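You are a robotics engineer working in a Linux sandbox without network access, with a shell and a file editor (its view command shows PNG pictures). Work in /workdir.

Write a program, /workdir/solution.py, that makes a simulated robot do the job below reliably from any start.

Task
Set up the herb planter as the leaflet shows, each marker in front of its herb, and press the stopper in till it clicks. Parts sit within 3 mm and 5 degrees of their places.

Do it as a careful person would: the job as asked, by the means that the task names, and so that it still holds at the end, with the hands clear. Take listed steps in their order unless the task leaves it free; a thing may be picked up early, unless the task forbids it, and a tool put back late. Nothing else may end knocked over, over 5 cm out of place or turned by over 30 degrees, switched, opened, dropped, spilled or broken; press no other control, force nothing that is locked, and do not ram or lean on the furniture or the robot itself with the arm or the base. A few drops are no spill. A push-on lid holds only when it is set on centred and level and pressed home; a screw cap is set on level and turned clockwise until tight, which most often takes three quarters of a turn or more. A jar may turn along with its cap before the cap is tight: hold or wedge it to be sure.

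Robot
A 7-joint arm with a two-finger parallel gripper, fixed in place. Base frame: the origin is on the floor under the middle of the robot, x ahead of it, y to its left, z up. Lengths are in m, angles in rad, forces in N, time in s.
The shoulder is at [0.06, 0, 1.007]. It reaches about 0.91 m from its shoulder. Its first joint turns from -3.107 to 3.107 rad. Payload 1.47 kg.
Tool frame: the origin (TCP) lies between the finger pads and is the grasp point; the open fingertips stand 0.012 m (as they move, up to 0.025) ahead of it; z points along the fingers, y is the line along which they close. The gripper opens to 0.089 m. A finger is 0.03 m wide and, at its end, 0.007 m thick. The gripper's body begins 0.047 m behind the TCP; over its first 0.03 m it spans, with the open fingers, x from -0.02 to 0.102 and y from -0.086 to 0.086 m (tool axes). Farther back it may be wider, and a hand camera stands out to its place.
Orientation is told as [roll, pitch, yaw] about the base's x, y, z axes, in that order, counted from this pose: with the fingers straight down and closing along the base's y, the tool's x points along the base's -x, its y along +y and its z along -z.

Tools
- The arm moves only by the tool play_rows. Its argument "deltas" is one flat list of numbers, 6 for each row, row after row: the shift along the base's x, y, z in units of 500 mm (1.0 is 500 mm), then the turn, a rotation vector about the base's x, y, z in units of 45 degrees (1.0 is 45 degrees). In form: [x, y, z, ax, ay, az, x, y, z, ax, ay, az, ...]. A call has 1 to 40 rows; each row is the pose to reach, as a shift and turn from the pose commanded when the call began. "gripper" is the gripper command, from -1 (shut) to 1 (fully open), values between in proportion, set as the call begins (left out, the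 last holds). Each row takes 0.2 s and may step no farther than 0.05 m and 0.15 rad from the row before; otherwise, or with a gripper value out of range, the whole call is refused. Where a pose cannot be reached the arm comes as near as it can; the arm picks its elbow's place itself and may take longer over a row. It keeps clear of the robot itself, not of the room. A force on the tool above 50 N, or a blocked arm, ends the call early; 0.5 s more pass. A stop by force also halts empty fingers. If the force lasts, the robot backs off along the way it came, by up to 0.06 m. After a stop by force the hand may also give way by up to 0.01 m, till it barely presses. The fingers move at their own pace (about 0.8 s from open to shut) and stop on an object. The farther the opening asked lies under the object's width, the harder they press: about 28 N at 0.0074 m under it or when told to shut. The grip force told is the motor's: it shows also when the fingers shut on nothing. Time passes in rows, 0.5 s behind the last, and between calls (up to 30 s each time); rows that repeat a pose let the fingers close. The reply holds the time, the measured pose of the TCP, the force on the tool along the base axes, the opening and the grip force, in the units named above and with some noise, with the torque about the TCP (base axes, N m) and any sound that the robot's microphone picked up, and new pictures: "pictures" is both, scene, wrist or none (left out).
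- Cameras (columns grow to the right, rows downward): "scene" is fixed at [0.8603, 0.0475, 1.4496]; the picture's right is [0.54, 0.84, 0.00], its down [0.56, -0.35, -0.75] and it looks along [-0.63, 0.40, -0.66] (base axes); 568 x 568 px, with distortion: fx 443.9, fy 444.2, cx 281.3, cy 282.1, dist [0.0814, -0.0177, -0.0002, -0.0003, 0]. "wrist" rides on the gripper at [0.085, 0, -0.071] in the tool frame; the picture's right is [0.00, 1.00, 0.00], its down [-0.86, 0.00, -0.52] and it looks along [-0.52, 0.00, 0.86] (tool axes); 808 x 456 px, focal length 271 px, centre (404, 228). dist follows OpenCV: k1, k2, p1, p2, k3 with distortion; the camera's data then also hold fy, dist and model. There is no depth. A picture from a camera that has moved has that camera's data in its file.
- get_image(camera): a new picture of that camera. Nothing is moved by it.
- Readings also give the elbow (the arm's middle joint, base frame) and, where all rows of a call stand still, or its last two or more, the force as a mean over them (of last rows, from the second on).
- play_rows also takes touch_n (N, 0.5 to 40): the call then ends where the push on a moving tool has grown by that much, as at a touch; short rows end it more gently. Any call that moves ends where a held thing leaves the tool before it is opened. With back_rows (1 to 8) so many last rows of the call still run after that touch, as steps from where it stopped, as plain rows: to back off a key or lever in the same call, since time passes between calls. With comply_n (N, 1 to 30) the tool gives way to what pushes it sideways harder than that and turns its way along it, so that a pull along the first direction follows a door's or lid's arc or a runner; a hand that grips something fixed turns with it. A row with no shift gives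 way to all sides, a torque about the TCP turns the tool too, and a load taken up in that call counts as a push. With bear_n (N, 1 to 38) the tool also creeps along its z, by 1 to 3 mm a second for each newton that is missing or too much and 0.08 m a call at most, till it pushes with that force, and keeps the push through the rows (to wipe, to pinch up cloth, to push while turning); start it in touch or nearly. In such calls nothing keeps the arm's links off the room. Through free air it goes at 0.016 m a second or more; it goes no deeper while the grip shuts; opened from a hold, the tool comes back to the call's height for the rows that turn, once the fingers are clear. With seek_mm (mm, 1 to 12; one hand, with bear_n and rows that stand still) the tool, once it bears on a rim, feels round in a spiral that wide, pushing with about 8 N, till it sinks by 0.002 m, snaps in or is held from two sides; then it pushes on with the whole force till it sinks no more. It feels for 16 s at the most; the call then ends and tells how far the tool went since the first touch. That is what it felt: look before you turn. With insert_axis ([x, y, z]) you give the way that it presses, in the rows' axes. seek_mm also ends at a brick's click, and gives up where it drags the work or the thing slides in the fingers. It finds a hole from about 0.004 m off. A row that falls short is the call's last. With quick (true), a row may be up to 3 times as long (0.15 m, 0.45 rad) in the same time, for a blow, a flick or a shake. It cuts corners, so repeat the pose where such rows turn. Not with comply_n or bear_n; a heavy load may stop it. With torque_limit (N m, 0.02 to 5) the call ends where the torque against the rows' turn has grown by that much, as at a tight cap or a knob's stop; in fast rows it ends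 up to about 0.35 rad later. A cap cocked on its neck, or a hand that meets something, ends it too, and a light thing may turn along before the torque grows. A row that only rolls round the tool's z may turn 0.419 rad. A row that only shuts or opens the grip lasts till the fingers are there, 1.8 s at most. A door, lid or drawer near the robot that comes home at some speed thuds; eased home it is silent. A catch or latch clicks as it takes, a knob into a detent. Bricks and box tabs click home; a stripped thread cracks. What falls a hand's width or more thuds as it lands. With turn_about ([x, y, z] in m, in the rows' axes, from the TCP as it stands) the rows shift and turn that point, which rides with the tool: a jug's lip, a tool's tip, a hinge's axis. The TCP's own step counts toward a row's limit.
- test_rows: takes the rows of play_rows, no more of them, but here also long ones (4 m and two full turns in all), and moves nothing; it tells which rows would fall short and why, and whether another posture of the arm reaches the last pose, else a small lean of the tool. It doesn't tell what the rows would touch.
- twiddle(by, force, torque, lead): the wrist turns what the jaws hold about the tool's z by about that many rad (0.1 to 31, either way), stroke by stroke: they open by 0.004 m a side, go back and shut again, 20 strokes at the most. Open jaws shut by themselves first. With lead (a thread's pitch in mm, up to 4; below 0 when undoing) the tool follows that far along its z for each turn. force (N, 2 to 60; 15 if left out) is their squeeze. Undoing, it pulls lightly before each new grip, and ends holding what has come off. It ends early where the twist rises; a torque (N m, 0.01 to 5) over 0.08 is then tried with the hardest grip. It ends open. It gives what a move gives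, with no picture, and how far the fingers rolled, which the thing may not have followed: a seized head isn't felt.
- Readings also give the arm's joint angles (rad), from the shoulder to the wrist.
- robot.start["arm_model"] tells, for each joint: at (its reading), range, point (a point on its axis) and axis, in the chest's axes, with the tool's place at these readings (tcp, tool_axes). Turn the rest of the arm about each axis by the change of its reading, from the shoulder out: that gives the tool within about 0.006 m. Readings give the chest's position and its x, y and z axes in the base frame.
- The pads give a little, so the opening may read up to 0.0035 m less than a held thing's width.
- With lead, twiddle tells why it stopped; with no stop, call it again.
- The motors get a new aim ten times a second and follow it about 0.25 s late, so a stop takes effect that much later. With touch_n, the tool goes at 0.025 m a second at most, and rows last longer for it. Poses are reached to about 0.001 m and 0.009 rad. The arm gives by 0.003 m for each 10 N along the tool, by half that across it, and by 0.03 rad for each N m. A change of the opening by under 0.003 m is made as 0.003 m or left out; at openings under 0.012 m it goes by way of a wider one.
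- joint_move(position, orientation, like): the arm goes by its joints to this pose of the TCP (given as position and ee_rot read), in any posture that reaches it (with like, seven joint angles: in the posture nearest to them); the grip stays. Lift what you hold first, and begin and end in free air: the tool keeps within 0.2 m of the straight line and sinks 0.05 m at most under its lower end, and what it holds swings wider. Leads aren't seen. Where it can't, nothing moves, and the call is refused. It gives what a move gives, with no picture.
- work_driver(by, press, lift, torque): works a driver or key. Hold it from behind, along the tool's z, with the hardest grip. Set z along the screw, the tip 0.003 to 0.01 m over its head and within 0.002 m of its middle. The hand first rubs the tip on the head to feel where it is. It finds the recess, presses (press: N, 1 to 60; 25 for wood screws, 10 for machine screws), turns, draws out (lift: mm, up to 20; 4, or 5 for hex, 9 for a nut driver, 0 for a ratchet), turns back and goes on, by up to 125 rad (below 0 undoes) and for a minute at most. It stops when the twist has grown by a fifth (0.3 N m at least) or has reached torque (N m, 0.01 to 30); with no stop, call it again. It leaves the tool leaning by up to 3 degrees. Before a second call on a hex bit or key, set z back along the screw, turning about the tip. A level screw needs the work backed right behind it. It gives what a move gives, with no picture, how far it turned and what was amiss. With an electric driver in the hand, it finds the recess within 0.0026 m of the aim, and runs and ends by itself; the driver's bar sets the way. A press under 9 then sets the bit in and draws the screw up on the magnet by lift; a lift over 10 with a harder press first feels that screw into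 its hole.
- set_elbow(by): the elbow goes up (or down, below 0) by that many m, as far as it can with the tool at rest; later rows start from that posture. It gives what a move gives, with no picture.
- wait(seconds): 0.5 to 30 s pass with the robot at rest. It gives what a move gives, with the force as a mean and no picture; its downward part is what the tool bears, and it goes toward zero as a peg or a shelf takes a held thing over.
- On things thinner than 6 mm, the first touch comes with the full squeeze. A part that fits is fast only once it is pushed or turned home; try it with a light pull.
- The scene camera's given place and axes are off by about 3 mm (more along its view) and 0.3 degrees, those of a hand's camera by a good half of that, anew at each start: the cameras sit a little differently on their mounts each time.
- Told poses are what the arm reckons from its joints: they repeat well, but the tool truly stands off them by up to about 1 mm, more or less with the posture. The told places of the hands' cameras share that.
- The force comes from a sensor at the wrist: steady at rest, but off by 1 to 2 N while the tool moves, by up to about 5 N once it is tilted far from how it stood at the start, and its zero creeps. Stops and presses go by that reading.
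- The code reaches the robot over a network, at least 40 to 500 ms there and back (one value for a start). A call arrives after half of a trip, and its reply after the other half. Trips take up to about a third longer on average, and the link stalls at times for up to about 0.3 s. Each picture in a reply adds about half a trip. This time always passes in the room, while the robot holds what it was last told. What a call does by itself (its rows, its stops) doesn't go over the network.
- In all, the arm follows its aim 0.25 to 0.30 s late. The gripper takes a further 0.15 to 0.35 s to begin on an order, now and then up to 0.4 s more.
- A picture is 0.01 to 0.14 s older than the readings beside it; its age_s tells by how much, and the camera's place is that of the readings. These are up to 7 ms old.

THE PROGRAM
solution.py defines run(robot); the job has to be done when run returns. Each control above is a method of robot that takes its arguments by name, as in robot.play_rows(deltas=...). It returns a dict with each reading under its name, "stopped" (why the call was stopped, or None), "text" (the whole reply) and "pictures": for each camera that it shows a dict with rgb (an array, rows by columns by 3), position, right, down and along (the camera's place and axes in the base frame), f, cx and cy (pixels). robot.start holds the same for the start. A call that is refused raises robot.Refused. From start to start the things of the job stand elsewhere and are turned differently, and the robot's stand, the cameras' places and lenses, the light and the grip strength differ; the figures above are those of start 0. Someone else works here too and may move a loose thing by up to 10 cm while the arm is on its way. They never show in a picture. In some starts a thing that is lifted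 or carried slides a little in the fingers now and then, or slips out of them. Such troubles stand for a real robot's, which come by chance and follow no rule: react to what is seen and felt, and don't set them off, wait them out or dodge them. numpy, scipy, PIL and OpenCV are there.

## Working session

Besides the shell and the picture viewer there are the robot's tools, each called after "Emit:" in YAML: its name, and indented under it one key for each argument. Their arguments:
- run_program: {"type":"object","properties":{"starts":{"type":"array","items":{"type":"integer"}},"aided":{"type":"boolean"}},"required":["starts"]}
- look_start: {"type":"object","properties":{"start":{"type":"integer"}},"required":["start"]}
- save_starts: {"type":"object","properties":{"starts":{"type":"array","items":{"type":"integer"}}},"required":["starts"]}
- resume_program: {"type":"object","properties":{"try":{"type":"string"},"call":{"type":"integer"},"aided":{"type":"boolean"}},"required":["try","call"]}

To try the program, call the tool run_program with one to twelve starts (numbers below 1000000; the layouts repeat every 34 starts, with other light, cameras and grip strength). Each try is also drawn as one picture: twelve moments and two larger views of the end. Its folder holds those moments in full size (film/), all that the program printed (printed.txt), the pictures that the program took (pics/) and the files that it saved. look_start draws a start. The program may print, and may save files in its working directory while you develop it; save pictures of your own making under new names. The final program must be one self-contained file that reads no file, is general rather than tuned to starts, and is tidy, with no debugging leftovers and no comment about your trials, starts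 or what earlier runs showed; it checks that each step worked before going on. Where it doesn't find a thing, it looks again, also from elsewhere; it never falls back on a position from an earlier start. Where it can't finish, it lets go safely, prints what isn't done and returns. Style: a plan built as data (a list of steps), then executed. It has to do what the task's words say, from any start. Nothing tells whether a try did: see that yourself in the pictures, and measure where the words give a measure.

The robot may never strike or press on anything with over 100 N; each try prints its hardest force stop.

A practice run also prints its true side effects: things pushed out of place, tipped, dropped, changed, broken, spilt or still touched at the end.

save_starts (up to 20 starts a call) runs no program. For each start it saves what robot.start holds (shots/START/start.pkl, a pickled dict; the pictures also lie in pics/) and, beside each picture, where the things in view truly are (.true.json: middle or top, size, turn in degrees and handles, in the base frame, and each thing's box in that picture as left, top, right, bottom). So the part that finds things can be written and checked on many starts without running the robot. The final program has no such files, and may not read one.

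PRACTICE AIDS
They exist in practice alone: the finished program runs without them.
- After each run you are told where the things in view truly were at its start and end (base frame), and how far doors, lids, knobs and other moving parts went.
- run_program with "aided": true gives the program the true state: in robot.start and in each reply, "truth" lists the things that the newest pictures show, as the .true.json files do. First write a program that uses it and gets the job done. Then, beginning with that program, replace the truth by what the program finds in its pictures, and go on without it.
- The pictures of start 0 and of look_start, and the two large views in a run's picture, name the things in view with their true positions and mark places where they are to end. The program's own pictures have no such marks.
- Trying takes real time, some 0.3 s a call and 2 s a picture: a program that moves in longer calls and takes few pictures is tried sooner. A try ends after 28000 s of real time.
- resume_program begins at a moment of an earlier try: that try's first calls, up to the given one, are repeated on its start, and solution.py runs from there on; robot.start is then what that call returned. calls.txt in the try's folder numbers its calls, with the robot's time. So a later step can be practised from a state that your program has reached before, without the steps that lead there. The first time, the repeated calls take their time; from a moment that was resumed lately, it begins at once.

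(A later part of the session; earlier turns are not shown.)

```bash
cd /workdir && cat src/d_arm.py src/e_plan.py
```

```text
# ---------------------------------------------------------------- the hand and the arm

CAMERA = pose((0.085, 0, -0.0705)) @ pitched(-np.arcsin(0.5166)) @ yawed(np.pi / 2)
DOWN = pitched(np.pi)
FULL_OPENING = 0.089
SHOULDER = np.array([0.06, 0.0])
ROBOT_SOLIDS = [cylinder(0.075, 0.6, 1.1, *SHOULDER), cylinder(0.035, 0.6, 1.8, -0.10, 0.17)]


class Trouble(Exception):
    """Something did not go as it should; the step may be tried again."""


def fingertip(opening):
    """How far the fingertips stand ahead of the TCP."""
    return np.interp(opening, (0, 0.0175, 0.031, 0.045, 0.058, 0.071, 0.089),
                     (0.0245, 0.0254, 0.025, 0.0237, 0.0216, 0.0185, 0.0124))


def finger_solids(opening):
    """The fingers, their links and the palm, in the tool frame."""
    tip, solids = fingertip(opening), [box(0.042, 0.09, -0.075, -0.047)]
    for thickness, near, far in ((0.0075, 0, 0.018), (0.013, 0.018, 0.039), (0.021, 0.039, 0.052),
                                 (0.032, 0.052, 0.061), (0.046, 0.061, 0.085)):
        solids += [box(0.031, thickness, tip - far, tip - near, y=side * (opening + thickness) / 2) for side in (-1, 1)]
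    return solids


@lru_cache(None)
def hand_points(opening):
    """Points on the whole hand, with its camera and the wrist, in the tool frame."""
    body = [box(0.042, 0.06, -0.105, -0.052, x=0.083), box(0.08, 0.024, -0.15, -0.08, x=0.045),
            box(0.07, 0.115, -0.12, -0.065), cylinder(0.05, -0.30, -0.12)]
    return np.vstack([s.surface(0.008) for s in finger_solids(opening)] + [s.surface(0.022) for s in body])


def in_sight(tool, points, solids):
    """The share of the points that the hand's camera would see from this pose."""
    camera = tool @ CAMERA
    local = apply(inverse(camera), points)
    framed = (np.abs(local[:, :2]) < local[:, 2:] * (1.4, 0.8)).all(1)
    return (framed & unhidden(camera[:3, 3], points, solids)).mean()


def polar(tool):
    """Radius, bearing, height, wrist twist and lean (three numbers) of a tool pose."""
    x, y = tool[:2, 3] - SHOULDER
    bearing, heading = np.arctan2(y, x), heading_of(tool)
    lean = turn_of(yawed(-heading) @ tool @ DOWN)
    return np.array([np.hypot(x, y), bearing, tool[2, 3], wrap(bearing - heading - np.pi), *lean])


def from_polar(radius, bearing, height, twist, *lean):
    place = (*(SHOULDER + radius * np.array([np.cos(bearing), np.sin(bearing)])), height)
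    return pose(place, (0, 0, bearing - twist - np.pi)) @ pose(turn=lean or (0, 0, 0)) @ DOWN


def stride(a, b, shift, turn):
    """How many steps of this size lie between two poses in polar form."""
    d = b - a
    return max(norm([d[0], d[1] * max(a[0], b[0]), d[2]]) / shift, (abs(d[1] - d[3]) + norm(d[4:])) / turn,
               abs(d[3]) / turn)


class Chain:
    """The arm's kinematics, with the elbow kept up."""
    MOVING = [0, 1, 3, 4, 5, 6]

    def __init__(self, start):
        model, chest = start['arm_model'], np.array(start['chest position'])
        self.rest = np.array(model['at'])
        self.points = np.array(model['point']) + chest
        self.axes = np.array(model['axis']) / norm(model['axis'])[:, None]
        self.tool = pose(model['tcp'] + chest, Rotation.from_matrix(np.transpose(model['tool_axes'])).as_rotvec())

    def forward(self, joints):
        """The tool's pose, and the point and the axis of each joint."""
        turns = Rotation.from_rotvec(self.axes * (joints - self.rest)[:, None]).as_matrix()
        T, points, axes = np.eye(4), [], []
        for point, axis, turn in zip(self.points, self.axes, turns):
            points.append(T[:3, :3] @ point + T[:3, 3])
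            axes.append(T[:3, :3] @ axis)
            T[:3, :3] = T[:3, :3] @ turn
            T[:3, 3] = points[-1] - T[:3, :3] @ point
        return T @ self.tool, np.array(points), np.array(axes)

    def solve(self, tool):
        _, bearing, _, twist, *_ = polar(tool)
        joints = np.array([bearing, 0.3, 0, 1.7, 0, 1.1, twist])
        for _ in range(25):
            now, points, axes = self.forward(joints)
            error = np.r_[tool[:3, 3] - now[:3, 3], 0.3 * turn_of(tool @ inverse(now))]
            if norm(error) < 5e-4:
                return joints
            slopes = np.hstack([np.cross(axes, now[:3, 3] - points), 0.3 * axes])[self.MOVING]
            step = np.linalg.solve(slopes @ slopes.T + 1e-4 * np.eye(6), slopes @ error)
            joints[self.MOVING] += step * min(1, 0.5 / np.abs(step).max())
        return None

    def strain(self, tool):
        """0 for an easy pose, up to about 1 near a limit of the arm, infinite beyond."""
        joints = self.solve(tool)
        if joints is None:
            return np.inf
        twist = max(abs(joints[6]), abs(polar(tool)[3]))
        loads = np.maximum([(0.95 - joints[3]) / 0.33, (0.7 - joints[5]) / 0.4, (twist - 2.1) / 0.55], 0)
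        return (loads ** 2).sum() if loads.max() < 1 else np.inf


class Arm:
    """The robot's controls, in terms of tool poses."""

    def __init__(self, robot):
        self.robot = robot
        self.chain = Chain(robot.start)
        self.bias = np.zeros(3)
        self.take(robot.start)

    def take(self, reply):
        """Notes a reply's readings.  Positions are kept in step with the place told for the hand's camera."""
        self.tool = pose(reply['position'], Rotation.from_euler('xyz', reply['ee_rot']).as_rotvec()) @ DOWN
        picture = (reply.get('pictures') or {}).get('wrist')
        if picture:
            seen = camera_pose(picture) @ inverse(CAMERA)
            self.bias = seen[:3, 3] - self.tool[:3, 3]
            self.tool[:3, :3] = seen[:3, :3]
        self.tool[:3, 3] += self.bias
        self.opening = reply['gripper_width']
        self.joints = reply['joint angles']
        return reply

    def play(self, start, poses, **options):
        rows = [np.r_[(T - start)[:3, 3] / 0.5, turn_of(T @ inverse(start)) / (np.pi / 4)] for T in poses]
        try:
            return self.take(self.robot.play_rows(deltas=np.concatenate(rows).tolist(), **options))
        except self.robot.Refused as refusal:
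            raise Trouble(f'a move was refused: {refusal}')

    def hold(self, rows=1, **options):
        return self.play(self.tool, [self.tool] * rows, **options)

    def set_opening(self, opening):
        self.hold(2, gripper=float(np.clip(2 * opening / FULL_OPENING - 1, -1, 1)))

    def follow(self, corners, pace=1.0):
        """Moves through these poses (in polar form), easing into each."""
        poses, last = [self.tool], polar(self.tool)
        for corner in corners:
            steps = stride(last, corner, 0.030 * pace, 0.09 * pace)
            if steps > 0.005:
                shares = np.linspace(0, 1, int(np.ceil(steps)) + 2)[1:]
                poses += [from_polar(*(last + (corner - last) * s * s * (3 - 2 * s))) for s in shares]
                last = corner
        for first in range(0, len(poses) - 1, 24):
            reply = self.play(poses[first], poses[first + 1:first + 25])
            if reply['stopped']:
                raise Trouble(f'a move was stopped: {reply["stopped"]}')
        if apart(self.tool, poses[-1]) > 0.008 or norm(turn_of(self.tool @ inverse(poses[-1]))) > 0.06:
            raise Trouble('the arm fell short of its aim')

    def move(self, tool, pace=1.0):
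        self.follow([polar(tool)], pace)

    def rise(self, height, step=0.012):
        """Goes straight up, gently at first."""
        shares = np.linspace(0, 1, int(np.ceil(2 * height / step)) + 2)[1:] ** 2
        reply = self.play(self.tool, [raised(self.tool, height * s) for s in shares])
        if reply['stopped']:
            raise Trouble(f'a move was stopped: {reply["stopped"]}')

    def lower(self, depth, force, step=0.002):
        """Goes straight down, slowly at the end, until that depth or a touch with that force."""
        depths = [depth]
        while depths[0] > step:
            depths.insert(0, max(depths[0] - step * min(1 + 0.25 * max(len(depths) - 3, 0), 4), 1e-4))
        return self.play(self.tool, [raised(self.tool, -d) for d in depths[-40:]], touch_n=force)

    def unwind(self, tool):
        """Goes to a pose in free air by the joints, into the posture with the elbow up."""
        angles = Rotation.from_matrix((tool @ DOWN)[:3, :3]).as_euler('xyz')
        try:
            self.take(self.robot.joint_move(position=tool[:3, 3].tolist(), orientation=angles.tolist(),
                                            like=self.chain.solve(tool).tolist()))
        except self.robot.Refused as refusal:
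            raise Trouble(f'a move was refused: {refusal}')

    def route(self, goal, points, solids, floor):
        """The lowest way to the goal that keeps these points of the tool clear of the solids and above a floor."""
        start, end = polar(self.tool), polar(goal)
        lowest = max(floor - (apply(T, points)[:, 2].min() - T[2, 3]) for T in (self.tool, goal))
        ways = []
        for extra in (0, 0.02, 0.04, 0.07, 0.11, 0.16):
            for limit in (0.9, 0.66, 0.58, 0.50):
                height = max(lowest, min(start[2], end[2])) + extra
                over = [np.r_[c[:2], max(c[2], height), c[3:]] for c in (start, end)]
                inward = [np.r_[np.clip(c[0], 0.30, limit), c[1:]] for c in over]
                corners = [over[0], *inward, over[1]]
                poses = [from_polar(*c) for a, b in zip(corners, corners[1:])
                         for c in np.linspace(a, b, int(np.ceil(stride(a, b, 0.03, 0.2))) + 1)]
                room = min(gaps(apply(T, points), solids).min() for T in poses)
                if room > 0.003 and all(self.chain.strain(T) < np.inf for T in poses[::-2]):
                    if room > 0.014:
                        return corners + [end]
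                    ways.append((room, corners + [end]))
        if not ways:
            raise Trouble('there is no clear way for the hand')
        return max(ways, key=by_score)[1]




# ---------------------------------------------------------------- the plan

TILTS = np.radians([*range(-48, 49, 6), -90, 90])


@dataclass
class Grip:
    """Where the pads take a part, in the part's frame."""
    width: float                 # of the part between the pads
    low: float                   # the pads may touch it between these heights
    high: float
    at: tuple = (0, 0)
    turn: float = 0.0            # 0: the fingers close along the part's y
    breadth: float = 0.0         # of the faces that the pads touch
    cost: float = 0.0

    def holds(self):
        """Costs and poses of the part in the tool frame, with the tool leaning about the line that it closes along.

        A part that lies on its side needs a strong lean, and pads that reach only a little past its middle.
        """
        frame, tip = pose((*self.at, 0), (0, 0, self.turn)), fingertip(self.width)
        face = box(self.breadth + 1e-6, 1e-6, self.low, self.high).at(frame).surface(0.001)
        for tilt in TILTS:
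            sin, cos = abs(np.sin(tilt)), np.cos(tilt)
            shifts = [(0, 0)]
            if sin > 0.6:
                shifts += [(0.012 * sin + 0.015 * cos - past, deeper) for past in (0.012, 0.006, 0.002)
                           for deeper in (0, 0.006)]
            for aside, deeper in shifts:
                pads = pose((np.sign(tilt) * aside, 0, self.low - deeper + 0.012 * cos + 0.015 * sin), (0, tilt, 0))
                held = inverse(frame @ pads @ DOWN @ pose((0, 0, 0.012 - tip)))
                x, _, z = apply(held, face).T
                covered = face[(np.abs(x) < 0.0145) & (z < tip - 0.0005), 2]
                if len(covered) and np.ptp(covered) > 0.0055:
                    yield self.cost + 2.5 * abs(tilt) + 100 * (aside + deeper) + 0.5 * bool(aside), held


@dataclass
class Step:
    """A part and its seat, in the planter's frame: x towards the filler, y towards the deck's tab."""
    name: str
    model: Model
    seat: tuple
    depth: float                 # how far the part goes into its hole
    play: float                  # its room to each side in there
    grips: list
    rest: float = 0.0            # its height over the table as it comes
    hover: float = 0.0           # the height over the seat where it is lined up, if that is well above its hole
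    host: str = None             # the earlier part that has its hole, if that part has play itself
    snaps: bool = False


HERBS = [('rosemary', 'dark leaves', 'blue'), ('basil', 'purple leaves', 'purple'), ('thyme', 'golden leaves', 'yellow')]
TAB_GRIPS = [Grip(0.008, 0.016, 0.034, TAB, turn) for turn in (0, np.pi)]
MARKER_GRIPS = [Grip(0.007, 0.018, 0.036), Grip(0.040, 0.018, 0.036, turn=np.pi / 2, breadth=0.006, cost=1.0)]

PLAN = [
    Step('float', FLOAT, (*FLOAT_HOLE, 0.0045), 0.013, 0.0012, [Grip(0.006, 0.064, 0.088)]),
    Step('deck', DECK, (0, 0, 0.058), 0.007, 0.0016, TAB_GRIPS, hover=0.033),
    *[Step(f'{herb} cup', CUP, (*hole, 0.031), 0.040, 0.002, [Grip(0.055, 0.040, 0.052)])
      for (herb, _, _), hole in zip(HERBS, CUP_HOLES)],
    *[Step(f'{herb} seedling', seedling(leaves), (*hole, 0.035), 0.048, 0.0024, [Grip(0.036, 0.042, 0.058)])
      for (herb, leaves, _), hole in zip(HERBS, CUP_HOLES)],
    *[Step(f'{herb} marker', marker(colour), (*slot, 0.057), 0.014, 0.0008, MARKER_GRIPS, rest=0.004)
      for (herb, _, colour), slot in zip(HERBS, MARKER_SLOTS)],
    Step('filler neck', NECK, (*FILLER_HOLE, 0.061), 0.010, 0.0009, [Grip(0.034, 0.012, 0.024)]),
    Step('stopper', STOPPER, (*FILLER_HOLE, 0.080), 0.006, 0.0009, [Grip(0.032, 0.008, 0.017)],
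         host='filler neck', snaps=True),
]
STEPS = {step.name: step for step in PLAN}
```

```bash
cd /workdir && sed -n 1,330p src/f_job.py
```

```text
# ---------------------------------------------------------------- looking around

CARRY_Z = TABLE_Z + 0.117        # what travels stays above the tallest loose part
DECK_Z = TABLE_Z + 0.071
DECK_FIT = (0.01, 0.01, 0.0005, 0.002, 0.002, 0.1)
MOUNT_ERROR = (0.002, 0.002, 0.004, 0.005, 0.005, 0.005)
SURVEY = np.radians((-50, -20, 10, 40))


def survey_pose(bearing, twist):
    return from_polar(0.52, np.clip(bearing, -1.9, 1.9), TABLE_Z + 0.32, twist)


def levelled(T, height):
    return pose((*T[:2, 3], height), (0, 0, heading_of(T)))


def resting(model, tilt, support):
    """A pose of the part, tipped by this angle, on a surface at this height."""
    attitude = pose(turn=(tilt, 0, 0))
    return raised(attitude, support - extent(placed(model.solids, attitude))[0])


class Bench:
    """What is known of the things on the table, and the ways to learn more."""

    def __init__(self, robot):
        self.arm = Arm(robot)
        self.mount = np.eye(4)
        self.tint = table_tint(robot.start['pictures']['wrist']['rgb'])
        self.planter = None
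        self.leaflet = None
        self.loose = {}          # name: pose
        self.lost = {}           # name: the place where it was last known to be
        self.holders = {}        # name: solid
        self.fitted = {}         # name: pose in the planter's frame
        self.load = None         # the step whose part is in the fingers
        self.held = None         # that part's pose in the tool frame

    def solids(self, without=()):
        """Everything that stands in the way, but for the named things."""
        solids = ROBOT_SOLIDS + list(self.holders.values())
        poses = dict(self.loose)
        if self.leaflet is not None:
            solids += placed(LEAFLET.solids, self.leaflet)
        if self.planter is not None:
            poses.update({name: self.planter @ T for name, T in self.fitted.items()})
            solids += [] if 'planter' in without else placed(PLANTER.solids, self.planter)
        for name in sorted(poses.keys() - set(without)):
            solids += placed(STEPS[name].model.solids, poses[name])
        return solids

    def load_solids(self, tool):
        return placed(self.load.model.solids, tool @ self.held) if self.load else []

    def moving_points(self):
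        """Points on the hand and on what it holds, in the tool frame."""
        return np.vstack([hand_points(round(self.arm.opening, 3))]
                         + [solid.surface(0.012) for solid in self.load_solids(np.eye(4))])

    def travel(self, goal):
        floor = CARRY_Z if apart(goal, self.arm.tool) > 0.03 else 0
        self.arm.follow(self.arm.route(goal, self.moving_points(), self.solids(), floor), 0.8 if self.load else 1.1)

    def view_of(self, picture):
        tool = camera_pose(picture) @ inverse(CAMERA)
        view = View(picture, self.tint, placed(finger_solids(self.arm.opening), tool))
        view.camera = view.told @ self.mount
        return view

    def picture(self):
        return self.arm.hold(pictures='wrist')['pictures']['wrist']

    def look(self):
        return self.view_of(self.picture())

    def look_at(self, points, height, without=(), tried=()):
        """Takes a picture from where these points show best, and from elsewhere than the views already tried."""
        points = points[::1 + len(points) // 60]
        solids, body, now = self.solids(), self.moving_points(), polar(self.arm.tool)
        lean = now[4:] if self.load else (0, 0, 0)
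        screens = finger_solids(self.arm.opening) + self.load_solids(np.eye(4))
        others = [solid for solid in self.solids(without) if solid.distance(points).min() < 0.15]
        choices = []
        for place in grid(points.mean(0), 0.13, 0.065):
            radius, bearing = polar(pose(place))[:2]
            for twist in np.radians(range(-120, 121, 30)):
                tool = from_polar(np.clip(radius, 0.30, 0.64), bearing, TABLE_Z + height, twist, *lean)
                eye = (tool @ CAMERA)[:3, 3]
                cost = norm(eye - points).mean() + 0.02 * abs(twist - now[3])
                cost += sum(np.exp(-norm(eye - view.eye) / 0.08) for view in tried)
                choices.append((cost - in_sight(tool, points, placed(screens, tool) + others), tool))
        for _, tool in sorted(choices, key=by_score):
            if gaps(apply(tool, body), solids).min() > 0.02 and self.arm.chain.strain(tool) < 1:
                self.travel(tool)
                return self.look()
        raise Trouble('there is no place to look from')

    def look_around(self, centre, radius, height, count):
        """Views of a stretch of the table from several sides."""
        views = []
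        for _ in range(count):
            views.append(self.look_at(grid(centre, radius, radius / 3), height, tried=views))
        return views

    def sweep(self, bearing, twist):
        """Pictures of the table to both sides of a bearing, from high up."""
        pictures = []
        for offset in SURVEY * np.sign(twist):
            self.travel(survey_pose(bearing + offset, twist))
            pictures.append(self.picture())
        self.tint = np.median([table_tint(picture['rgb']) for picture in pictures], 0)
        return [self.view_of(picture) for picture in pictures]

    def spot(self, views, model, centre, radius, rest=0.0):
        """The rough pose of an upright thing that looks like this model and is not yet known, or None."""
        matches = search(views, model, pose((0, 0, TABLE_Z + rest)), centre, radius, 1, self.solids())
        return next((T for score, T in matches if score > model.likeness), None)

    def note(self, step, T):
        self.loose[step.name] = T
        if step.rest and lean_of(T) < 0.1 and abs(T[2, 3] - TABLE_Z - step.rest) < 0.002:
            self.holders[step.name] = HOLDER.at(T)

    def survey(self):
        """Looks over the whole table, and notes where everything stands."""
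        views = [View(picture, table_tint(picture['rgb'])) for picture in self.arm.robot.start['pictures'].values()]
        glimpse = self.spot(views, PLANTER, (0.3, 0.1), 0.8)
        bearing = polar(self.arm.tool if glimpse is None else glimpse)[1]
        self.arm.unwind(survey_pose(bearing + SURVEY[0], np.pi / 2))
        for turn, shift in enumerate((0, 0, -0.9, 1.1)):
            bearing = bearing if self.planter is None else polar(self.planter)[1] - shift
            self.take_stock(self.sweep(bearing + shift, np.pi / 2 * (-1) ** turn))
            if self.planter is not None and (turn or self.leaflet is not None and len(self.loose) == len(PLAN)):
                return
        raise Trouble('the planter is nowhere to be seen')

    def take_stock(self, views):
        """Adds the things that these views show to those already known."""
        if self.planter is None:
            self.planter = self.spot(views, PLANTER, (0.3, 0.1), 0.8)
        if self.planter is None:
            return
        centre = self.planter[:3, 3]
        if self.leaflet is None:
            T = self.spot(views, LEAFLET, centre, 0.45)
            if T is not None:
                self.leaflet = fit(views, LEAFLET, T, (0.03, 0.03, 0, 0, 0, 0.1), reaches=(12, 8, 5, 3)).pose
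        for step in PLAN:
            T = None if step.name in self.loose else self.spot(views, step.model, centre, 0.7, step.rest)
            if T is not None:
                self.note(step, T)

    def calibrate(self):
        """Finds how the camera truly sits on the hand, by viewing the deck from all sides."""
        self.find(STEPS['deck'])
        radius, bearing = polar(self.loose['deck'])[:2]
        views = []
        for twist in np.array((2.3, 0.8, -0.8, -2.3)) * np.sign(polar(self.arm.tool)[3]):
            self.travel(from_polar(np.clip(radius, 0.34, 0.55), bearing, TABLE_Z + 0.19, twist) @ pose((0.025, 0, 0)))
            views.append(self.look())
        seen = recognise(views[-1:], DECK, self.loose['deck'], 0.13, freedom=(0.01, 0.01, 0.003, 0.005, 0.005, 0.1))
        if not seen:
            self.lose('deck')
            raise Trouble('the deck is not where it was')
        self.loose['deck'] = levelled(seen.pose, TABLE_Z)
        seen = fit(views, DECK, self.loose['deck'], (0.01, 0.01, 0, 0.001, 0.001, 0.1),
                   reaches=(9, 6, 4, 2.5, 2, 2), mount=MOUNT_ERROR)
        if seen.quality < 0.85:
            raise Trouble('the views of the deck do not agree')
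        self.mount = self.mount @ seen.mount
        self.loose['deck'] = levelled(seen.pose, TABLE_Z)

    def lose(self, name):
        self.lost[name] = self.loose.pop(name)[:3, 3]

    def find(self, step):
        """Makes sure that a part's place is known, looking farther and farther afield."""
        if step.name in self.loose:
            return
        centre = np.array([*self.lost.get(step.name, self.planter[:3, 3])[:2], TABLE_Z + 0.03])
        bearing = polar(self.planter)[1]
        if step.name in self.lost and self.pick_out(step, self.look_around(centre, 0.13, 0.22, 3), centre, 0.22):
            return
        for shift, twist in ((0, np.pi / 2), (0, -np.pi / 2), (-0.9, np.pi / 2), (0.9, -np.pi / 2)):
            if self.pick_out(step, self.sweep(bearing + shift, twist), centre, 0.8):
                return
        raise Trouble(f'the {step.name} is nowhere to be seen')

    def pick_out(self, step, views, centre, radius):
        """Looks closely at the best matches for a part in these views; whether one of them is that part."""
        model, matches = step.model, []
        for tilt in (0,) if model is DECK else (0, np.pi / 2):
            table = resting(model, tilt, TABLE_Z + (0 if tilt else step.rest))
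            matches += search(views, model, table, centre, radius, 2, self.solids())
            matches += search(views, model, resting(model, tilt, DECK_Z), self.planter[:3, 3], 0.14, 1, self.solids())
        for score, T in distinct(matches)[:3]:
            if score > 0.25 * model.likeness:
                anchor = apply(T, model.anchor)
                close = self.look_around(anchor, max(model.size, 0.03), anchor[2] - TABLE_Z + 0.13, 3)
                seen = identify(close, model, anchor, self.solids())
                if seen:
                    self.note(step, levelled(seen.pose, seen.pose[2, 3]) if lean_of(seen.pose) < 0.05 else seen.pose)
                    return True
        return False

    def track_planter(self, view, radius=0.13):
        """Updates the planter's pose from a picture, by its deck once that is on; whether it was seen."""
        others = self.solids(['planter', 'deck']) + self.load_solids(self.arm.tool)
        if 'deck' in self.fitted:
            deck = self.fitted['deck']
            seen = recognise([view], DECK, levelled(self.planter, TABLE_Z) @ deck, radius, others, DECK_FIT)
        else:
            deck = np.eye(4)
            seen = recognise([view], PLANTER, self.planter, radius, others)
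        if seen:
            self.planter = seen.pose @ inverse(deck)
        return seen is not None

    def view_planter(self, height=0.22):
        """Looks at the planter, from one place after another, until it is seen."""
        views = []
        for attempt in range(4):
            rim = PLANTER.outline[PLANTER.outline[:, 2] > 0.03, :3] + 0.008 * UP
            views.append(self.look_at(apply(self.planter, rim), height + 0.04 * attempt, tried=views))
            if self.track_planter(views[-1], 0.13 * (1 + attempt)):
                return views[-1]
        raise Trouble('the planter is nowhere to be seen')

    def orient_planter(self):
        """Finds out which end of the planter has the float's socket."""
        views = []
        for _ in range(4):
            ends = [self.planter @ yawed(turn) for turn in (0, np.pi)]
            rims = np.vstack([apply(T, spokes(12) * 0.02 + (*FLOAT_HOLE, 0.02)) for T in ends])
            views.append(self.look_at(rims, 0.19, tried=views))
            view = views[-1] if self.track_planter(views[-1]) else self.view_planter()
            for turn in (0, np.pi):
                if (socket_contrast(view, self.planter @ yawed(turn)) or 0) > 0.16:
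                    self.planter = self.planter @ yawed(turn)
                    return
        raise Trouble("the planter's socket is not to be seen")

    def inspect(self, step, views):
        """Whether these views show a part properly in its seat; notes how it truly sits."""
        seat = pose(step.seat) @ yawed(heading_of(self.fitted[step.name]))
        others = self.solids([step.name])
        seen = fit(views, step.model, self.planter @ seat, (step.play, step.play, 0.002, 0.02, 0.02, 0.03), others=others)
        found = inverse(self.planter) @ seen.pose
        error = inverse(seat) @ found
        if (seen.quality < 0.55 or seen.points < 16 or not has_colours(views, step.model, seen.pose, others)
                or norm(error[:2, 3]) > step.play + 0.0015 or abs(error[2, 3]) > 0.0025 or lean_of(error) > 0.07):
            return False
        if step.model is not DECK:
            self.fitted[step.name] = found
        return True

    def confirm(self, step, views):
        """Whether a part is in its seat, by these views or by further ones."""
        views = list(views)
        top = step.model.edges[:, :3][step.model.edges[:, 2] + step.seat[2] > min(0.07, step.seat[2] + 0.015)]
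        for _ in range(3):
            if views and self.inspect(step, views):
                return True
            points = apply(self.planter @ self.fitted[step.name], top)
            views = views[-1:] + [self.look_at(points, 0.17, [step.name], views)]
            self.track_planter(views[-1])
        return self.inspect(step, views)


# ---------------------------------------------------------------- choosing how to hold a part

MAX_LEAN = np.radians(55)
SPARES = ((0.020, 0.0), (0.010, 1.0))    # by how much the fingers stand wider on their way down, and its cost
LET_GO = 0.009                           # by how much they open to let a part go
NO_WAY = (np.inf, None)


def spins(model):
    count = model.symmetry or 24
    return [yawed(2 * np.pi * k / count) for k in range(count)]


def short_by(step, held, opening):
    """How far above its seat a part is when the fingertips come down beside its hole."""
    lowest = apply(inverse(held), [(x, 0, fingertip(opening)) for x in (-0.015, 0.015)])[:, 2].min()
    return max(step.depth - lowest, 0)


class Planner(Bench):
    """Weighs the ways to take a part and to put it down.  Each choice comes as (cost, pose of the part)."""

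    def __init__(self, robot):
        super().__init__(robot)
        self.failed = []         # tool poses at which something went wrong

    def best_of(self, step, choices, held, opening, watched):
        """The choice that leaves the hand most room, suits the arm and lets the camera see the watched points."""
        solids, hand, rough = self.solids([step.name]), hand_points(round(opening, 3)), []
        for cost, part in choices:
            tool = part @ inverse(held)
            if -tool[2, 2] < np.cos(MAX_LEAN):
                continue
            points = apply(tool, hand)
            room = gaps(points, solids) if points[:, 2].min() > TABLE_Z + 0.001 else np.zeros(1)
            if room.min() > 0.0005:
                cost += 3 * (np.maximum(1 - room / 0.016, 0) ** 2).sum()
                cost += 2 * (1 - in_sight(raised(tool, 0.04), watched, solids))
                alike = np.array([T[:3, 1] @ tool[:3, 1] for T in self.failed if apart(T, tool) < 0.05])
                rough.append((cost + (alike ** 8 * (3 + alike)).sum(), part, tool))
        best = NO_WAY
        for cost, part, tool in sorted(rough, key=by_score):
            if cost < best[0]:
                lifted = raised(tool, max(CARRY_Z - part[2, 3], 0.02))
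                best = min(best, (cost + max(map(self.arm.chain.strain, (tool, lifted))), part), key=by_score)
        return best

    def best_pick(self, step, held, opening):
        """The part where it is, spun as suits the hand."""
        part = self.loose[step.name]
        watched = apply(part, step.model.outline[::8, :3]) + 0.003 * UP
        return self.best_of(step, [(0, part @ spin) for spin in spins(step.model)], held, opening, watched)

    def seat_of(self, step):
        """A part's seat in the planter's frame."""
        return pose((*self.fitted[step.host][:2, 3], step.seat[2]) if step.host else step.seat)

    def best_seat(self, step, held, width):
```

```bash
cd /workdir && sed -n 330,660p src/f_job.py; cat src/z_debug.py; cat dev/mk.sh dev/py dev/sub.py dev/stat.py dev/step.sh dev/replay.py
```

```text
    def best_seat(self, step, held, width):
        """The part just above its seat, spun as suits the hand."""
        short = short_by(step, held, width)
        if short > step.depth - 0.003:
            return NO_WAY
        seat = raised(self.planter @ self.seat_of(step), short + 0.002)
        watched = apply(self.planter, DECK.outline[::5, :3] + (0, 0, 0.060))
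        return self.best_of(step, [(0, seat @ spin) for spin in spins(step.model)], held, width + LET_GO, watched)

    def bare_places(self, step):
        """A few places within easy reach where the table is bare enough for this part."""
        bearing = polar(self.planter)[1]
        views, ranked = self.sweep(bearing, np.pi / 2), []
        for radius in (0.36, 0.42, 0.48, 0.54):
            for offset in np.linspace(-1, 1, 17):
                place = from_polar(radius, bearing + offset, TABLE_Z, 0)[:3, 3]
                disc = grid(place, step.model.size + 0.04, 0.01)
                bare = np.any([np.all(view.shows(disc, 'table'), 0) for view in views], 0).mean()
                room = gaps(place[None] + 0.02 * UP, self.solids([step.name]), 0.2).min()
                if bare > 0.93:
                    ranked.append((10 * bare + 5 * room - 4 * abs(radius - 0.48), pose(place)))
        return [T[:3, 3] for _, T in distinct(ranked, 0.1)[:3]]

    def best_stop(self, step, held, width, places):
        """The part on the table: upright if it can be, else on its side with its top towards the arm."""
        choices = []
        for place in places:
            outwards = pose((*place[:2], 0), (0, 0, polar(pose(place))[1] - np.pi / 2))
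            lying = [outwards @ yawed(turn) @ resting(step.model, np.pi / 2, TABLE_Z) for turn in (-0.5, 0, 0.5)]
            choices += [(4, T @ spin) for T in lying if step.model is not DECK for spin in spins(step.model)]
            choices += [(0, outwards @ pose((0, 0, TABLE_Z), (0, 0, turn))) for turn in np.arange(12) * np.pi / 6
                        if not step.rest]
        return self.best_of(step, choices, held, width + LET_GO, np.array(places))

    def choose_grasp(self, step, destination):
        """The width, hold, opening and pose of the part that suit both the taking and the destination, or None."""
        best = NO_WAY
        for cost, grip, held in sorted(((cost, grip, held) for grip in step.grips for cost, held in grip.holds()),
                                       key=by_score):
            putting = None
            for spare, extra in SPARES:
                if cost + extra + (putting or 0) < best[0]:
                    taking, part = self.best_pick(step, held, grip.width + spare)
                    if cost + extra + taking < best[0]:
                        putting = destination(step, held, grip.width)[0] if putting is None else putting
                        best = min(best, (cost + extra + taking + putting, (grip.width, held, grip.width + spare, part)),
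                                   key=by_score)
        return best[1]


# ---------------------------------------------------------------- handling the parts

STEADY = (0.0001, 0.0001, 0.0001, 0.001, 0.001, 0.001)
SLID = (0.0001, 0.0001, 0.004, 0.001, 0.001, 0.001)
SWUNG = (0.001, 0.0002, 0.004, 0.003, 0.12, 0.003)
FEELERS = [np.zeros(3), np.zeros(3), *(0.001 * spokes(4)), *(0.002 * spokes(6))]     # aims around a hole, in turn


class Assembler(Planner):
    """Carries out the steps of the plan."""

    def __init__(self, robot):
        super().__init__(robot)
        self.width = 0.0         # the opening at which the load was gripped
        self.done = []           # names of the steps that are done and checked

    def approach(self, step, held, part):
        """Lowers the open hand around a part, looking on the way.  None, if the part has been moved."""
        tips = apply(part @ inverse(held), hand_points(round(self.arm.opening, 3)))[:, 2].min()
        above = extent(placed(step.model.solids, part))[1] + 0.012 - tips
        self.travel(raised(part @ inverse(held), max(CARRY_Z - tips, above)))
        for height in (above, 0) if CARRY_Z - tips > above + 0.012 else (0,):
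            seen = recognise([self.look()], step.model, part, 0.13, self.solids([step.name]))
            if not seen:
                self.lose(step.name)
                return None
            self.note(step, seen.pose)
            if apart(seen.pose, part) > 0.012 or norm(turn_of(seen.pose @ inverse(part))) > 0.2:
                return None
            part = seen.pose
            grasp = part @ inverse(held)
            self.arm.move(raised(grasp, self.arm.tool[2, 3] - grasp[2, 3]))
            self.arm.lower(self.arm.tool[2, 3] - grasp[2, 3] - height, 4, 0.003)
            if self.arm.tool[2, 3] - grasp[2, 3] > height + 0.003:
                self.failed.append(grasp)
                raise Trouble(f'the hand met something on its way to the {step.name}')
        return part

    def pick(self, step):
        """Takes a part so that it can go straight into its seat, or failing that, so that it can be put down better."""
        for _ in range(4):
            self.find(step)
            grasp = self.choose_grasp(step, self.best_seat)
            if not grasp:
                places = self.bare_places(step)
                grasp = places and self.choose_grasp(step, partial(self.best_stop, places=places))
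            if not grasp:
                self.lose(step.name)
                raise Trouble(f'the {step.name} cannot be reached')
            width, held, opening, part = grasp
            self.arm.set_opening(opening)
            part = self.approach(step, held, part)
            if part is not None:
                return self.grip(step, width, part)
            self.back_off()
        raise Trouble(f'the {step.name} does not stay in one place')

    def grip(self, step, width, part):
        """Shuts the fingers on a part, measures how it sits in them and lifts it."""
        opening = self.arm.opening
        self.arm.set_opening(0)
        seen = fit([self.look()], step.model, part, (0.002, 0.002, 0.0003, 0.002, 0.002, 0.03),
                   others=self.solids([step.name]))
        if abs(self.arm.opening - width) > 0.004 or seen.quality < 0.3:
            self.arm.set_opening(opening)
            self.failed.append(self.arm.tool)
            raise Trouble(f'the fingers missed the {step.name}')
        del self.loose[step.name]
        self.load, self.held, self.width = step, inverse(self.arm.tool) @ seen.pose, self.arm.opening
        self.back_off()

    def track_load(self, view):
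        """Updates the held part's pose in the fingers, if the picture shows that it has slid."""
        if self.arm.opening < self.width - 0.003:
            raise Trouble(f'the {self.load.name} slipped out')
        model, tool, others = self.load.model, self.arm.tool, self.solids()
        part = tool @ self.held
        pads = pose(apply(tool, (0, 0, fingertip(self.arm.opening) - 0.008)), (0, 0, heading_of(tool)))
        quality = fit([view], model, part, STEADY, pads, others, (2, 2)).quality
        for freedom, enough, gain in ((SLID, 0.85, 0.12), (SWUNG, 0.6, 0.2)):
            if quality < enough:
                best = max((fit([view], model, raised(part, -slide), freedom, pads, others)
                            for slide in (0, 0.003, 0.006, 0.010, 0.014)), key=lambda seen: seen.quality)
                if best.quality > max(quality + gain, 0.5):
                    self.held, quality = inverse(tool) @ best.pose, best.quality

    def watch(self, step):
        """Takes a picture with the part over its seat, and updates where both of them are."""
        before, view = self.planter, self.look()
        self.track_load(view)
        if step.model is not DECK and (not self.track_planter(view) or apart(before, self.planter) > 0.01):
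            self.back_off()
            self.view_planter()
            raise Trouble('the planter is not where it was')
        if step.host:
            self.inspect(STEPS[step.host], [view])

    def misfit(self, step, spin):
        """The held part's pose, counted from its seat."""
        return inverse(self.planter @ self.seat_of(step) @ spin) @ self.arm.tool @ self.held

    def line_up(self, step, spin, offset):
        """Brings the held part to an offset from its seat, by what the pictures show."""
        points = step.model.outline[:, :3]
        for _ in range(4):
            self.arm.move(self.planter @ self.seat_of(step) @ spin @ pose(offset) @ inverse(self.held), 0.5)
            self.watch(step)
            errors = apply(self.misfit(step, spin), points) - points - offset
            if norm(errors[:, :2]).max() < max(0.55 * step.play, 0.0008):
                return

    def insert(self, step, spin):
        """Lowers the held part into its hole, feeling around if it stands on the rim."""
        hover = max(step.depth + 0.004, step.hover)
        for aim in FEELERS:
            self.line_up(step, spin, aim + hover * UP)
            short = short_by(step, self.held, self.arm.opening)
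            self.arm.lower(self.misfit(step, spin)[2, 3] - short + 0.002, 5)
            height = self.misfit(step, spin)[2, 3]
            if height < short + (0.0035 if step.snaps else 0.0025):
                return
            self.arm.rise(max(hover - height, 0.003))
        self.back_off()
        self.set_down()
        raise Trouble(f'the {step.name} does not go in')

    def place(self, step):
        """Puts the held part in its seat; whether it has clicked."""
        if step.model is DECK:
            self.view_planter(0.19)
        goal = self.best_seat(step, self.held, self.arm.opening)[1]
        if goal is None:
            self.set_down()
            raise Trouble(f'the {step.name} needs another grip')
        spin = yawed(heading_of(inverse(self.planter) @ goal))
        self.travel(raised(goal, CARRY_Z - goal[2, 3]) @ inverse(self.held))
        self.watch(step)
        self.insert(step, spin)
        in_reach = short_by(step, self.held, self.arm.opening) == 0
        clicked = step.snaps and in_reach and 'snap' in self.arm.lower(0.012, 28, 0.001)['text']
        self.fitted[step.name] = self.seat_of(step) @ spin
        self.let_go()
        return clicked

    def press(self, step):
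        """Presses a seated part home with the tips of the shut fingers; whether it has clicked."""
        top = self.planter @ raised(self.fitted[step.name], extent(step.model.solids)[1])
        choices = []
        for tilt in TILTS[np.abs(TILTS) < 0.4]:
            tips = inverse(pitched(tilt) @ DOWN @ pose((0.015 * np.sign(tilt) * (abs(tilt) > 0.01), 0, -fingertip(0))))
            cost, T = self.best_of(step, [(5 * abs(tilt), top @ spin) for spin in spins(step.model)], tips, 0, top[None, :3, 3])
            choices += [(cost, T @ inverse(tips))] if T is not None else []
        if not choices:
            raise Trouble(f'the {step.name} cannot be reached')
        tool = min(choices, key=by_score)[1]
        self.arm.set_opening(0)
        self.travel(raised(tool, 0.05))
        self.arm.lower(0.045, 4)
        clicked = 'snap' in self.arm.lower(0.022, 36, 0.001)['text']
        self.back_off()
        return clicked

    def set_down(self):
        """Puts the held part on a bare place of the table."""
        step = self.load
        places = self.bare_places(step)
        goal = self.best_stop(step, self.held, self.arm.opening, places)[1] if places else None
        if goal is None:
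            raise Trouble(f'there is no place to put the {step.name} down')
        lift = CARRY_Z - TABLE_Z
        self.travel(raised(goal, lift) @ inverse(self.held))
        self.track_load(self.look())
        self.arm.move(raised(goal, lift) @ inverse(self.held))
        self.arm.lower(lift + 0.003, 3)
        self.note(step, goal)
        self.let_go()

    def let_go(self):
        self.load = None
        self.arm.set_opening(self.arm.opening + LET_GO)
        self.back_off()

    def back_off(self):
        """Takes the hand, with what it holds, straight up and out from among the parts."""
        points = apply(self.arm.tool, self.moving_points())
        low = points[points[:, 2] < TABLE_Z + 0.15]
        if len(low):
            near = [solid for solid in self.solids() if solid.distance(low).min() < 0.04]
            tops = [extent([solid])[1] + 0.012 for solid in near]
            lift = max([CARRY_Z] + [top for top in tops if top < TABLE_Z + 0.16]) - low[:, 2].min()
            if lift > 0.001:
                self.arm.rise(lift)

    def recover(self):
        """Finds out whether the part is still held after a trouble, and gets the hand into free air."""
        self.arm.hold(3)
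        if self.load and self.arm.opening < self.width - 0.003:
            step, part, self.load = self.load, self.arm.tool @ self.held, None
            self.lost[step.name] = part[:3, 3]
            seat = equivalent(step.model, self.planter @ self.seat_of(step), part)
            if norm((seat - part)[:2, 3]) < 0.02:
                self.fitted[step.name] = inverse(self.planter) @ seat
            self.arm.set_opening(self.width + LET_GO)
        self.back_off()

    def complete(self, step):
        """Does what remains to be done of a step, and checks the result."""
        clicked = False
        if step.name not in self.fitted:
            if not self.load:
                self.pick(step)
            clicked = self.place(step)
        view = self.look()
        if step.model is not DECK:
            self.track_planter(view)
        if not clicked and not self.confirm(step, [view]):
            self.lost[step.name] = (self.planter @ self.fitted.pop(step.name))[:3, 3]
            raise Trouble(f'the {step.name} is not in its seat')
        if step.snaps and not clicked and not self.press(step):
            raise Trouble(f'the {step.name} did not click')
        self.failed.clear()
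        self.done.append(step.name)

    def review(self):
        """Looks the finished planter over from two sides, and strikes off what is not in its seat."""
        views = [self.view_planter(0.19)]
        views.append(self.look_at(apply(self.planter, [step.seat[:2] + (0.09,) for step in PLAN]), 0.19, STEPS, views))
        for step in PLAN[1:]:
            if not self.confirm(step, views):
                self.done.remove(step.name)

    def persist(self, action, *arguments, attempts=8):
        """Does something, recovering from troubles and trying again."""
        for attempt in range(attempts):
            try:
                if attempt:
                    self.recover()
                return action(*arguments)
            except Trouble:
                if attempt == attempts - 1:
                    raise

    def withdraw(self):
        """Puts down whatever is still held, and takes the hand well clear."""
        if self.load:
            try:
                self.persist(lambda: self.load and self.set_down(), attempts=2)
            except Trouble:
                self.arm.lower(0.3, 3, 0.003)
                self.let_go()
        self.back_off()
        radius, bearing, height, twist = polar(self.arm.tool)[:4]
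        self.travel(from_polar(np.clip(radius, 0.35, 0.5), bearing, max(height, TABLE_Z + 0.25), twist))


def run(robot):
    job = Assembler(robot)
    try:
        for stage in (job.survey, job.calibrate, job.orient_planter):
            job.persist(stage, attempts=4)
        for step in PLAN:
            job.persist(job.complete, step)
        job.persist(job.review, attempts=2)
    except Trouble as trouble:
        print('Gave up:', trouble)
    try:
        job.withdraw()
    except Trouble as trouble:
        print('The hand could not withdraw:', trouble)
    missing = [step.name for step in PLAN if step.name not in job.done]
    print('Not done: ' + ', '.join(missing) if missing else 'The herb planter is set up.')


# ---- debugging
import time as _time, pickle as _pickle, traceback as _tb
np.set_printoptions(precision=1, suppress=True, linewidth=220)
_LOG = open('log.txt', 'w')
_S = {'calls': 0, 'pics': 0, 'truth': {}, 't': 0, 'job': None}
_TN = {'float': 'water level float', 'deck': 'planter deck', 'rosemary seedling': 'rosemary seedling', 'basil seedling': 'purple basil seedling',
       'thyme seedling': 'golden thyme seedling', 'stopper': 'filler stopper', 'planter': 'green herb planter'}
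def _log(*a, loud=False):
    a = [x.split('; the commanded')[0] if isinstance(x, str) else x for x in a]
    print('[c%d p%d t%.0f]' % (_S['calls'], _S['pics'], _S['t']), *a, file=_LOG, flush=True)
    if loud: print('[c%d p%d]' % (_S['calls'], _S['pics']), *a)
def _p(T): return None if T is None else '%s h%.1f l%.1f' % (T[:3, 3] * 1000, np.degrees(heading_of(T)), np.degrees(min(lean_of(T), np.pi - lean_of(T))))
def _e(T): return None if T is None else '%s r%s' % (T[:3, 3] * 1000, np.degrees(turn_of(T)))
def _name(m):
    for k, s in STEPS.items():
        if s.model is m: return k
    return 'planter' if m is PLANTER else 'leaflet'
def _true(name, near):
    n = 'planting cup' if name.endswith('cup') else _TN.get(name, name)
    c = [t for t in _S['truth'] if t['name'] == n]
    if not c: return ''
    t = min(c, key=lambda t: norm(np.array(t['centre']) - near[:3, 3]))
    h = t['size'][2] / 2
    return 'TRUE d%s yaw %s tilt %s' % ((np.array(t['centre']) - apply(near, (0, 0, h))) * 1000, t['yaw'], t['tilt'])
def _wrap(cls, name, fn):
    old = getattr(cls, name) if cls else globals()[name]
    new = lambda *a, **k: fn(old, *a, **k)
    setattr(cls, name, new) if cls else globals().__setitem__(name, new)
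def _take(old, self, r):
    if 'time' in r: _S['t'] = r['time']
    if r is not self.robot.start: _S['calls'] += 1
    if r.get('pictures'):
        _S['pics'] += 1
        _S['truth'] = r.get('truth') or {}
    old(self, r)
    if r.get('pictures') and _S['job'] is not None:
        j = _S['job']
        _pickle.dump(dict(tool=self.tool, opening=self.opening, mount=j.mount, tint=j.tint, planter=j.planter, leaflet=j.leaflet, loose=dict(j.loose), fitted=dict(j.fitted),
                          load=j.load and j.load.name, held=j.held, truth=r.get('truth'), cams={k: {a: b for a, b in v.items() if a != 'rgb'} for k, v in r['pictures'].items()}), _ST); _ST.flush()
    if r.get('truth'):
        _watch(self, r['truth'])
    if r['stopped'] or 'heard' in r['text']:
        _log('   stop:', r['stopped'], [l for l in r['text'].split('\n') if 'heard' in l], 'F', r['force'], 'w', r['gripper_width'], _p(self.tool))
    return r
_LAST = {}
def _watch(arm, truth):
    j = _S['job']
    load = j and j.load and ('planting cup' if j.load.name.endswith('cup') else _TN.get(j.load.name, j.load.name))
    if not load: _LAST.pop('hand', None)
    cand = [t for t in truth if t['name'] == load]
    if cand:
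        if 'hand' not in _LAST: _LAST['hand'] = dict(held=j.held, w=arm.opening, d=None)
        H = _LAST['hand']; exp = apply(arm.tool @ H['held'], (0, 0, cand[0]['size'][2] / 2))
        t = min(cand, key=lambda t: norm(t['centre'] - exp)); d = (t['centre'] - exp) * 1000
        if H['d'] is None: H['d'], H['tilt'] = d, t['tilt']
        if arm.opening < H['w'] + 0.003 and (norm(d - H['d']) > 2.2 or abs(t['tilt'] - H['tilt']) > 1):
            _log('   truly slid', load, (d - H['d']) @ yawed(heading_of(arm.tool))[:3, :3], 'tilt', t['tilt'], 'w', arm.opening, loud=True); H['d'], H['tilt'] = d, t['tilt']
    for t in truth:
        c = np.array(t['centre'])
        if t['name'] == load or (j and j.load is None and norm(c - arm.tool[:3, 3]) < 0.07): _LAST.pop(t['name'], None)
        elif t['name'] != 'planting cup':
            if t['name'] in _LAST and norm(c - _LAST[t['name']]) > 0.004: _log('   truly moved', t['name'], (c - _LAST[t['name']]) * 1000, 'tilt', t['tilt'], 'yaw', t['yaw'], loud=True)
            _LAST[t['name']] = c
_ST = open('states.pkl', 'wb')
_wrap(Arm, 'take', _take)
def _fit(old, views, model, start, freedom=LEVEL, *a, **k):
    f = old(views, model, start, freedom, *a, **k)
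    _log('      fit', _name(model), len(views), 'q%.2f n%d' % (f.quality, f.points), _p(f.pose), 'd', _e(inverse(start) @ f.pose), _true(_name(model), f.pose))
    return f
_wrap(None, 'fit', _fit)
def _search(old, views, model, *a, **k):
    t = _time.time(); r = old(views, model, *a, **k)
    _log('      search', _name(model), len(views), ['%.2f %s' % (s, _p(T)) for s, T in r], '%.1fs' % (_time.time() - t))
    return r
_wrap(None, 'search', _search)
def _show(fmt):
    def fn(old, self, *a, **k):
        t = _time.time(); r = old(self, *a, **k); _log('  ', old.__name__, fmt(self, r, *a, **k), '%.1fs' % (_time.time() - t)); return r
    return fn
_wrap(Bench, 'calibrate', _show(lambda s, r: (_e(s.mount), turn_of(s.mount) * 1000)))
_wrap(Bench, 'travel', _show(lambda s, r, g: (_p(g), np.round(s.arm.joints, 2).tolist())))
_wrap(Bench, 'orient_planter', _show(lambda s, r: _p(s.planter)))
_wrap(Arm, 'lower', _show(lambda s, r, d, f, *a: ('%.1f' % (d * 1000), f, _p(s.tool), r['force'])))
_wrap(Arm, 'set_opening', _show(lambda s, r, o: (o, s.opening)))
_wrap(Planner, 'choose_grasp', _show(lambda s, r, st, d: (st.name, None) if not r else (st.name, r[0], round(r[2], 3), _p(r[3] @ inverse(r[1])), np.round(polar(r[3] @ inverse(r[1])), 2).tolist(), _e(inverse(r[1])))))
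_wrap(Assembler, 'line_up', _show(lambda s, r, st, spin, o: _e(s.misfit(st, spin))))
_wrap(Bench, 'inspect', _show(lambda s, r, st, v: (st.name, r, len(v), _e(inverse(pose(st.seat) @ yawed(heading_of(s.fitted[st.name]))) @ s.fitted[st.name]))))
_wrap(Bench, 'pick_out', _show(lambda s, r, st, *a: (st.name, r, _p(s.loose.get(st.name)))))
_wrap(Planner, 'bare_places', _show(lambda s, r, st: [np.round(p * 1000).tolist() for p in r]))
_wrap(Assembler, 'press', _show(lambda s, r, st: r))
def _track(old, self, view):
    h = self.held; r = old(self, view)
    if h is not self.held: _log('   SLID', self.load.name, _e(inverse(h) @ self.held), loud=apart(h, self.held) > 0.0015)
    return r
_wrap(Assembler, 'track_load', _track)
def _do(old, self, step):
    _log('== ', step.name); return old(self, step)
_wrap(Assembler, 'complete', _do)
def _rev(old, self):
    _log('==  review'); return old(self)
_wrap(Assembler, 'review', _rev)
def _init(old, self, robot):
    old(self, robot); _S['job'] = self
_wrap(Bench, '__init__', _init)
def _tr(self, *a):
    Exception.__init__(self, *a); _log('TROUBLE', *a, [f.name for f in _tb.extract_stack()[-12:-1] if f.name[0] not in '_<' and f.name != 'fn'][-4:], loud=True)
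Trouble.__init__ = _tr
#!/bin/bash
# usage: mk.sh [dbg]
cd /workdir; cat src/[a-y]_*.py > dev/core.py; cp dev/core.py solution.py
if [ "$1" = dbg ]; then cat src/z_debug.py >> solution.py; fi
#!/bin/bash
cd /workdir; OMP_NUM_THREADS=1 OPENBLAS_NUM_THREADS=1 PYTHONPATH=$PYTHONPATH:dev:tmp exec python3 "$@"
def sub(f,a,b,n=1):
    f='/workdir/src/'+f
    s=open(f).read(); assert s.count(a)>=1,(f,a); open(f,'w').write(s.replace(a,b) if n==0 else s.replace(a,b,n))
import sys,re,glob
for d in sorted(sum([glob.glob('/workdir/runs/%s*'%a) for a in sys.argv[1:]],[])):
    out=[];cur=None
    for l in open(d+'/log.txt'):
        m=re.match(r'\[c(\d+) p(\d+) t(\d+)\] (.*)',l)
        if not m: continue
        t=m.group(4)
        if t.startswith('== '):
            n=t[3:].split(); cur=dict(n=n[0][:2]+n[-1][:1] if len(n)>1 else n[0][:3],l=0,i='',g=''); out.append(cur)
        elif cur and 'line_up' in t: cur['l']+=1
        elif cur and 'choose_grasp' in t: cur['g']+='/%d'%round(float(re.search(r" l([\d.]+)'",t).group(1)))+('f' if 'marker\', 0.007' in t else '')
        elif cur and ' inspect ' in t:
            v=re.findall(r'-?\d+\.\d*',t.split(',',1)[1])
            cur['i']='None' if not v else '' if max(abs(float(x)) for x in v[:3])<1.5 and max(abs(float(x)) for x in v[3:5])<2 else '(%s)'%','.join(v[:5])
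    print(d.split('start')[-1],' '.join('%s%s%s%s'%(c['n'],c['g'].replace('/0','',1) if c['g']=='/0' else c['g'],'' if c['l']==1 else '*%d'%c['l'],c['i']) for c in out))
#!/bin/bash
# usage: step.sh run name [exclude]
f=$(ls -d /workdir/runs/$1*|head -1)/log.txt
awk -v n="$2" '/== /{on=index($0,n)>0} on' $f | grep -v "${3:-zzzz}" | sed 's/the force on the tool changed by as much as was asked; the commanded pose now lies on the row.s line, as far as the tool came//; s/ t[0-9]*\] */] /; s/ \+/ /g; s/ l0.0 / /' | cut -c1-${W:-170}
from core import *
from draw import overlay
from sheet import grid as sgrid
import pickle,glob,os,sys
np.set_printoptions(precision=2,suppress=True,linewidth=200)
def rundir(r): return sorted(glob.glob('/workdir/runs/%s*'%r))[0] if not os.path.isdir(str(r)) else r
def states(r):
    d=rundir(r); f=open(d+'/states.pkl','rb'); o=[None,None]
    try:
        while True: o.append(pickle.load(f))
    except EOFError: pass
    files=sorted(glob.glob(d+'/pics/*_wrist.png')); k=1
    for s in o[2:]:
        if 'wrist' in s['cams']: s['file']=files[k]; k+=1
    return o
class Fake:
    def __init__(s): s.start=pickle.load(open('/workdir/shots/0/start.pkl','rb'))
def job_at(s):
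    j=Assembler(Fake()); j.arm.tool=s['tool']; j.arm.opening=s['opening']
    for k in ('mount','tint','planter','leaflet','held'): setattr(j,k,s[k])
    j.loose=dict(s['loose']); j.fitted=dict(s['fitted']); j.load=STEPS.get(s['load'])
    return j
def view(s,tint=None):
    j=job_at(s)
    if tint is not None: j.tint=tint
    return j.view_of(dict(s['cams']['wrist'],rgb=cv2.imread(s['file'])[:,:,::-1].copy()))
def P(T): return '%s h%.1f l%.1f'%(T[:3,3]*1000,np.degrees(heading_of(T)),np.degrees(lean_of(T)))
def E(T): return '%s r%s'%(T[:3,3]*1000,np.degrees(turn_of(T)))
```

```bash
cd /workdir && dev/mk.sh dbg && cp -r src src_v2 && python3 -c "import solution" ; rm -f log.txt states.pkl
```

```text
(no output)
```

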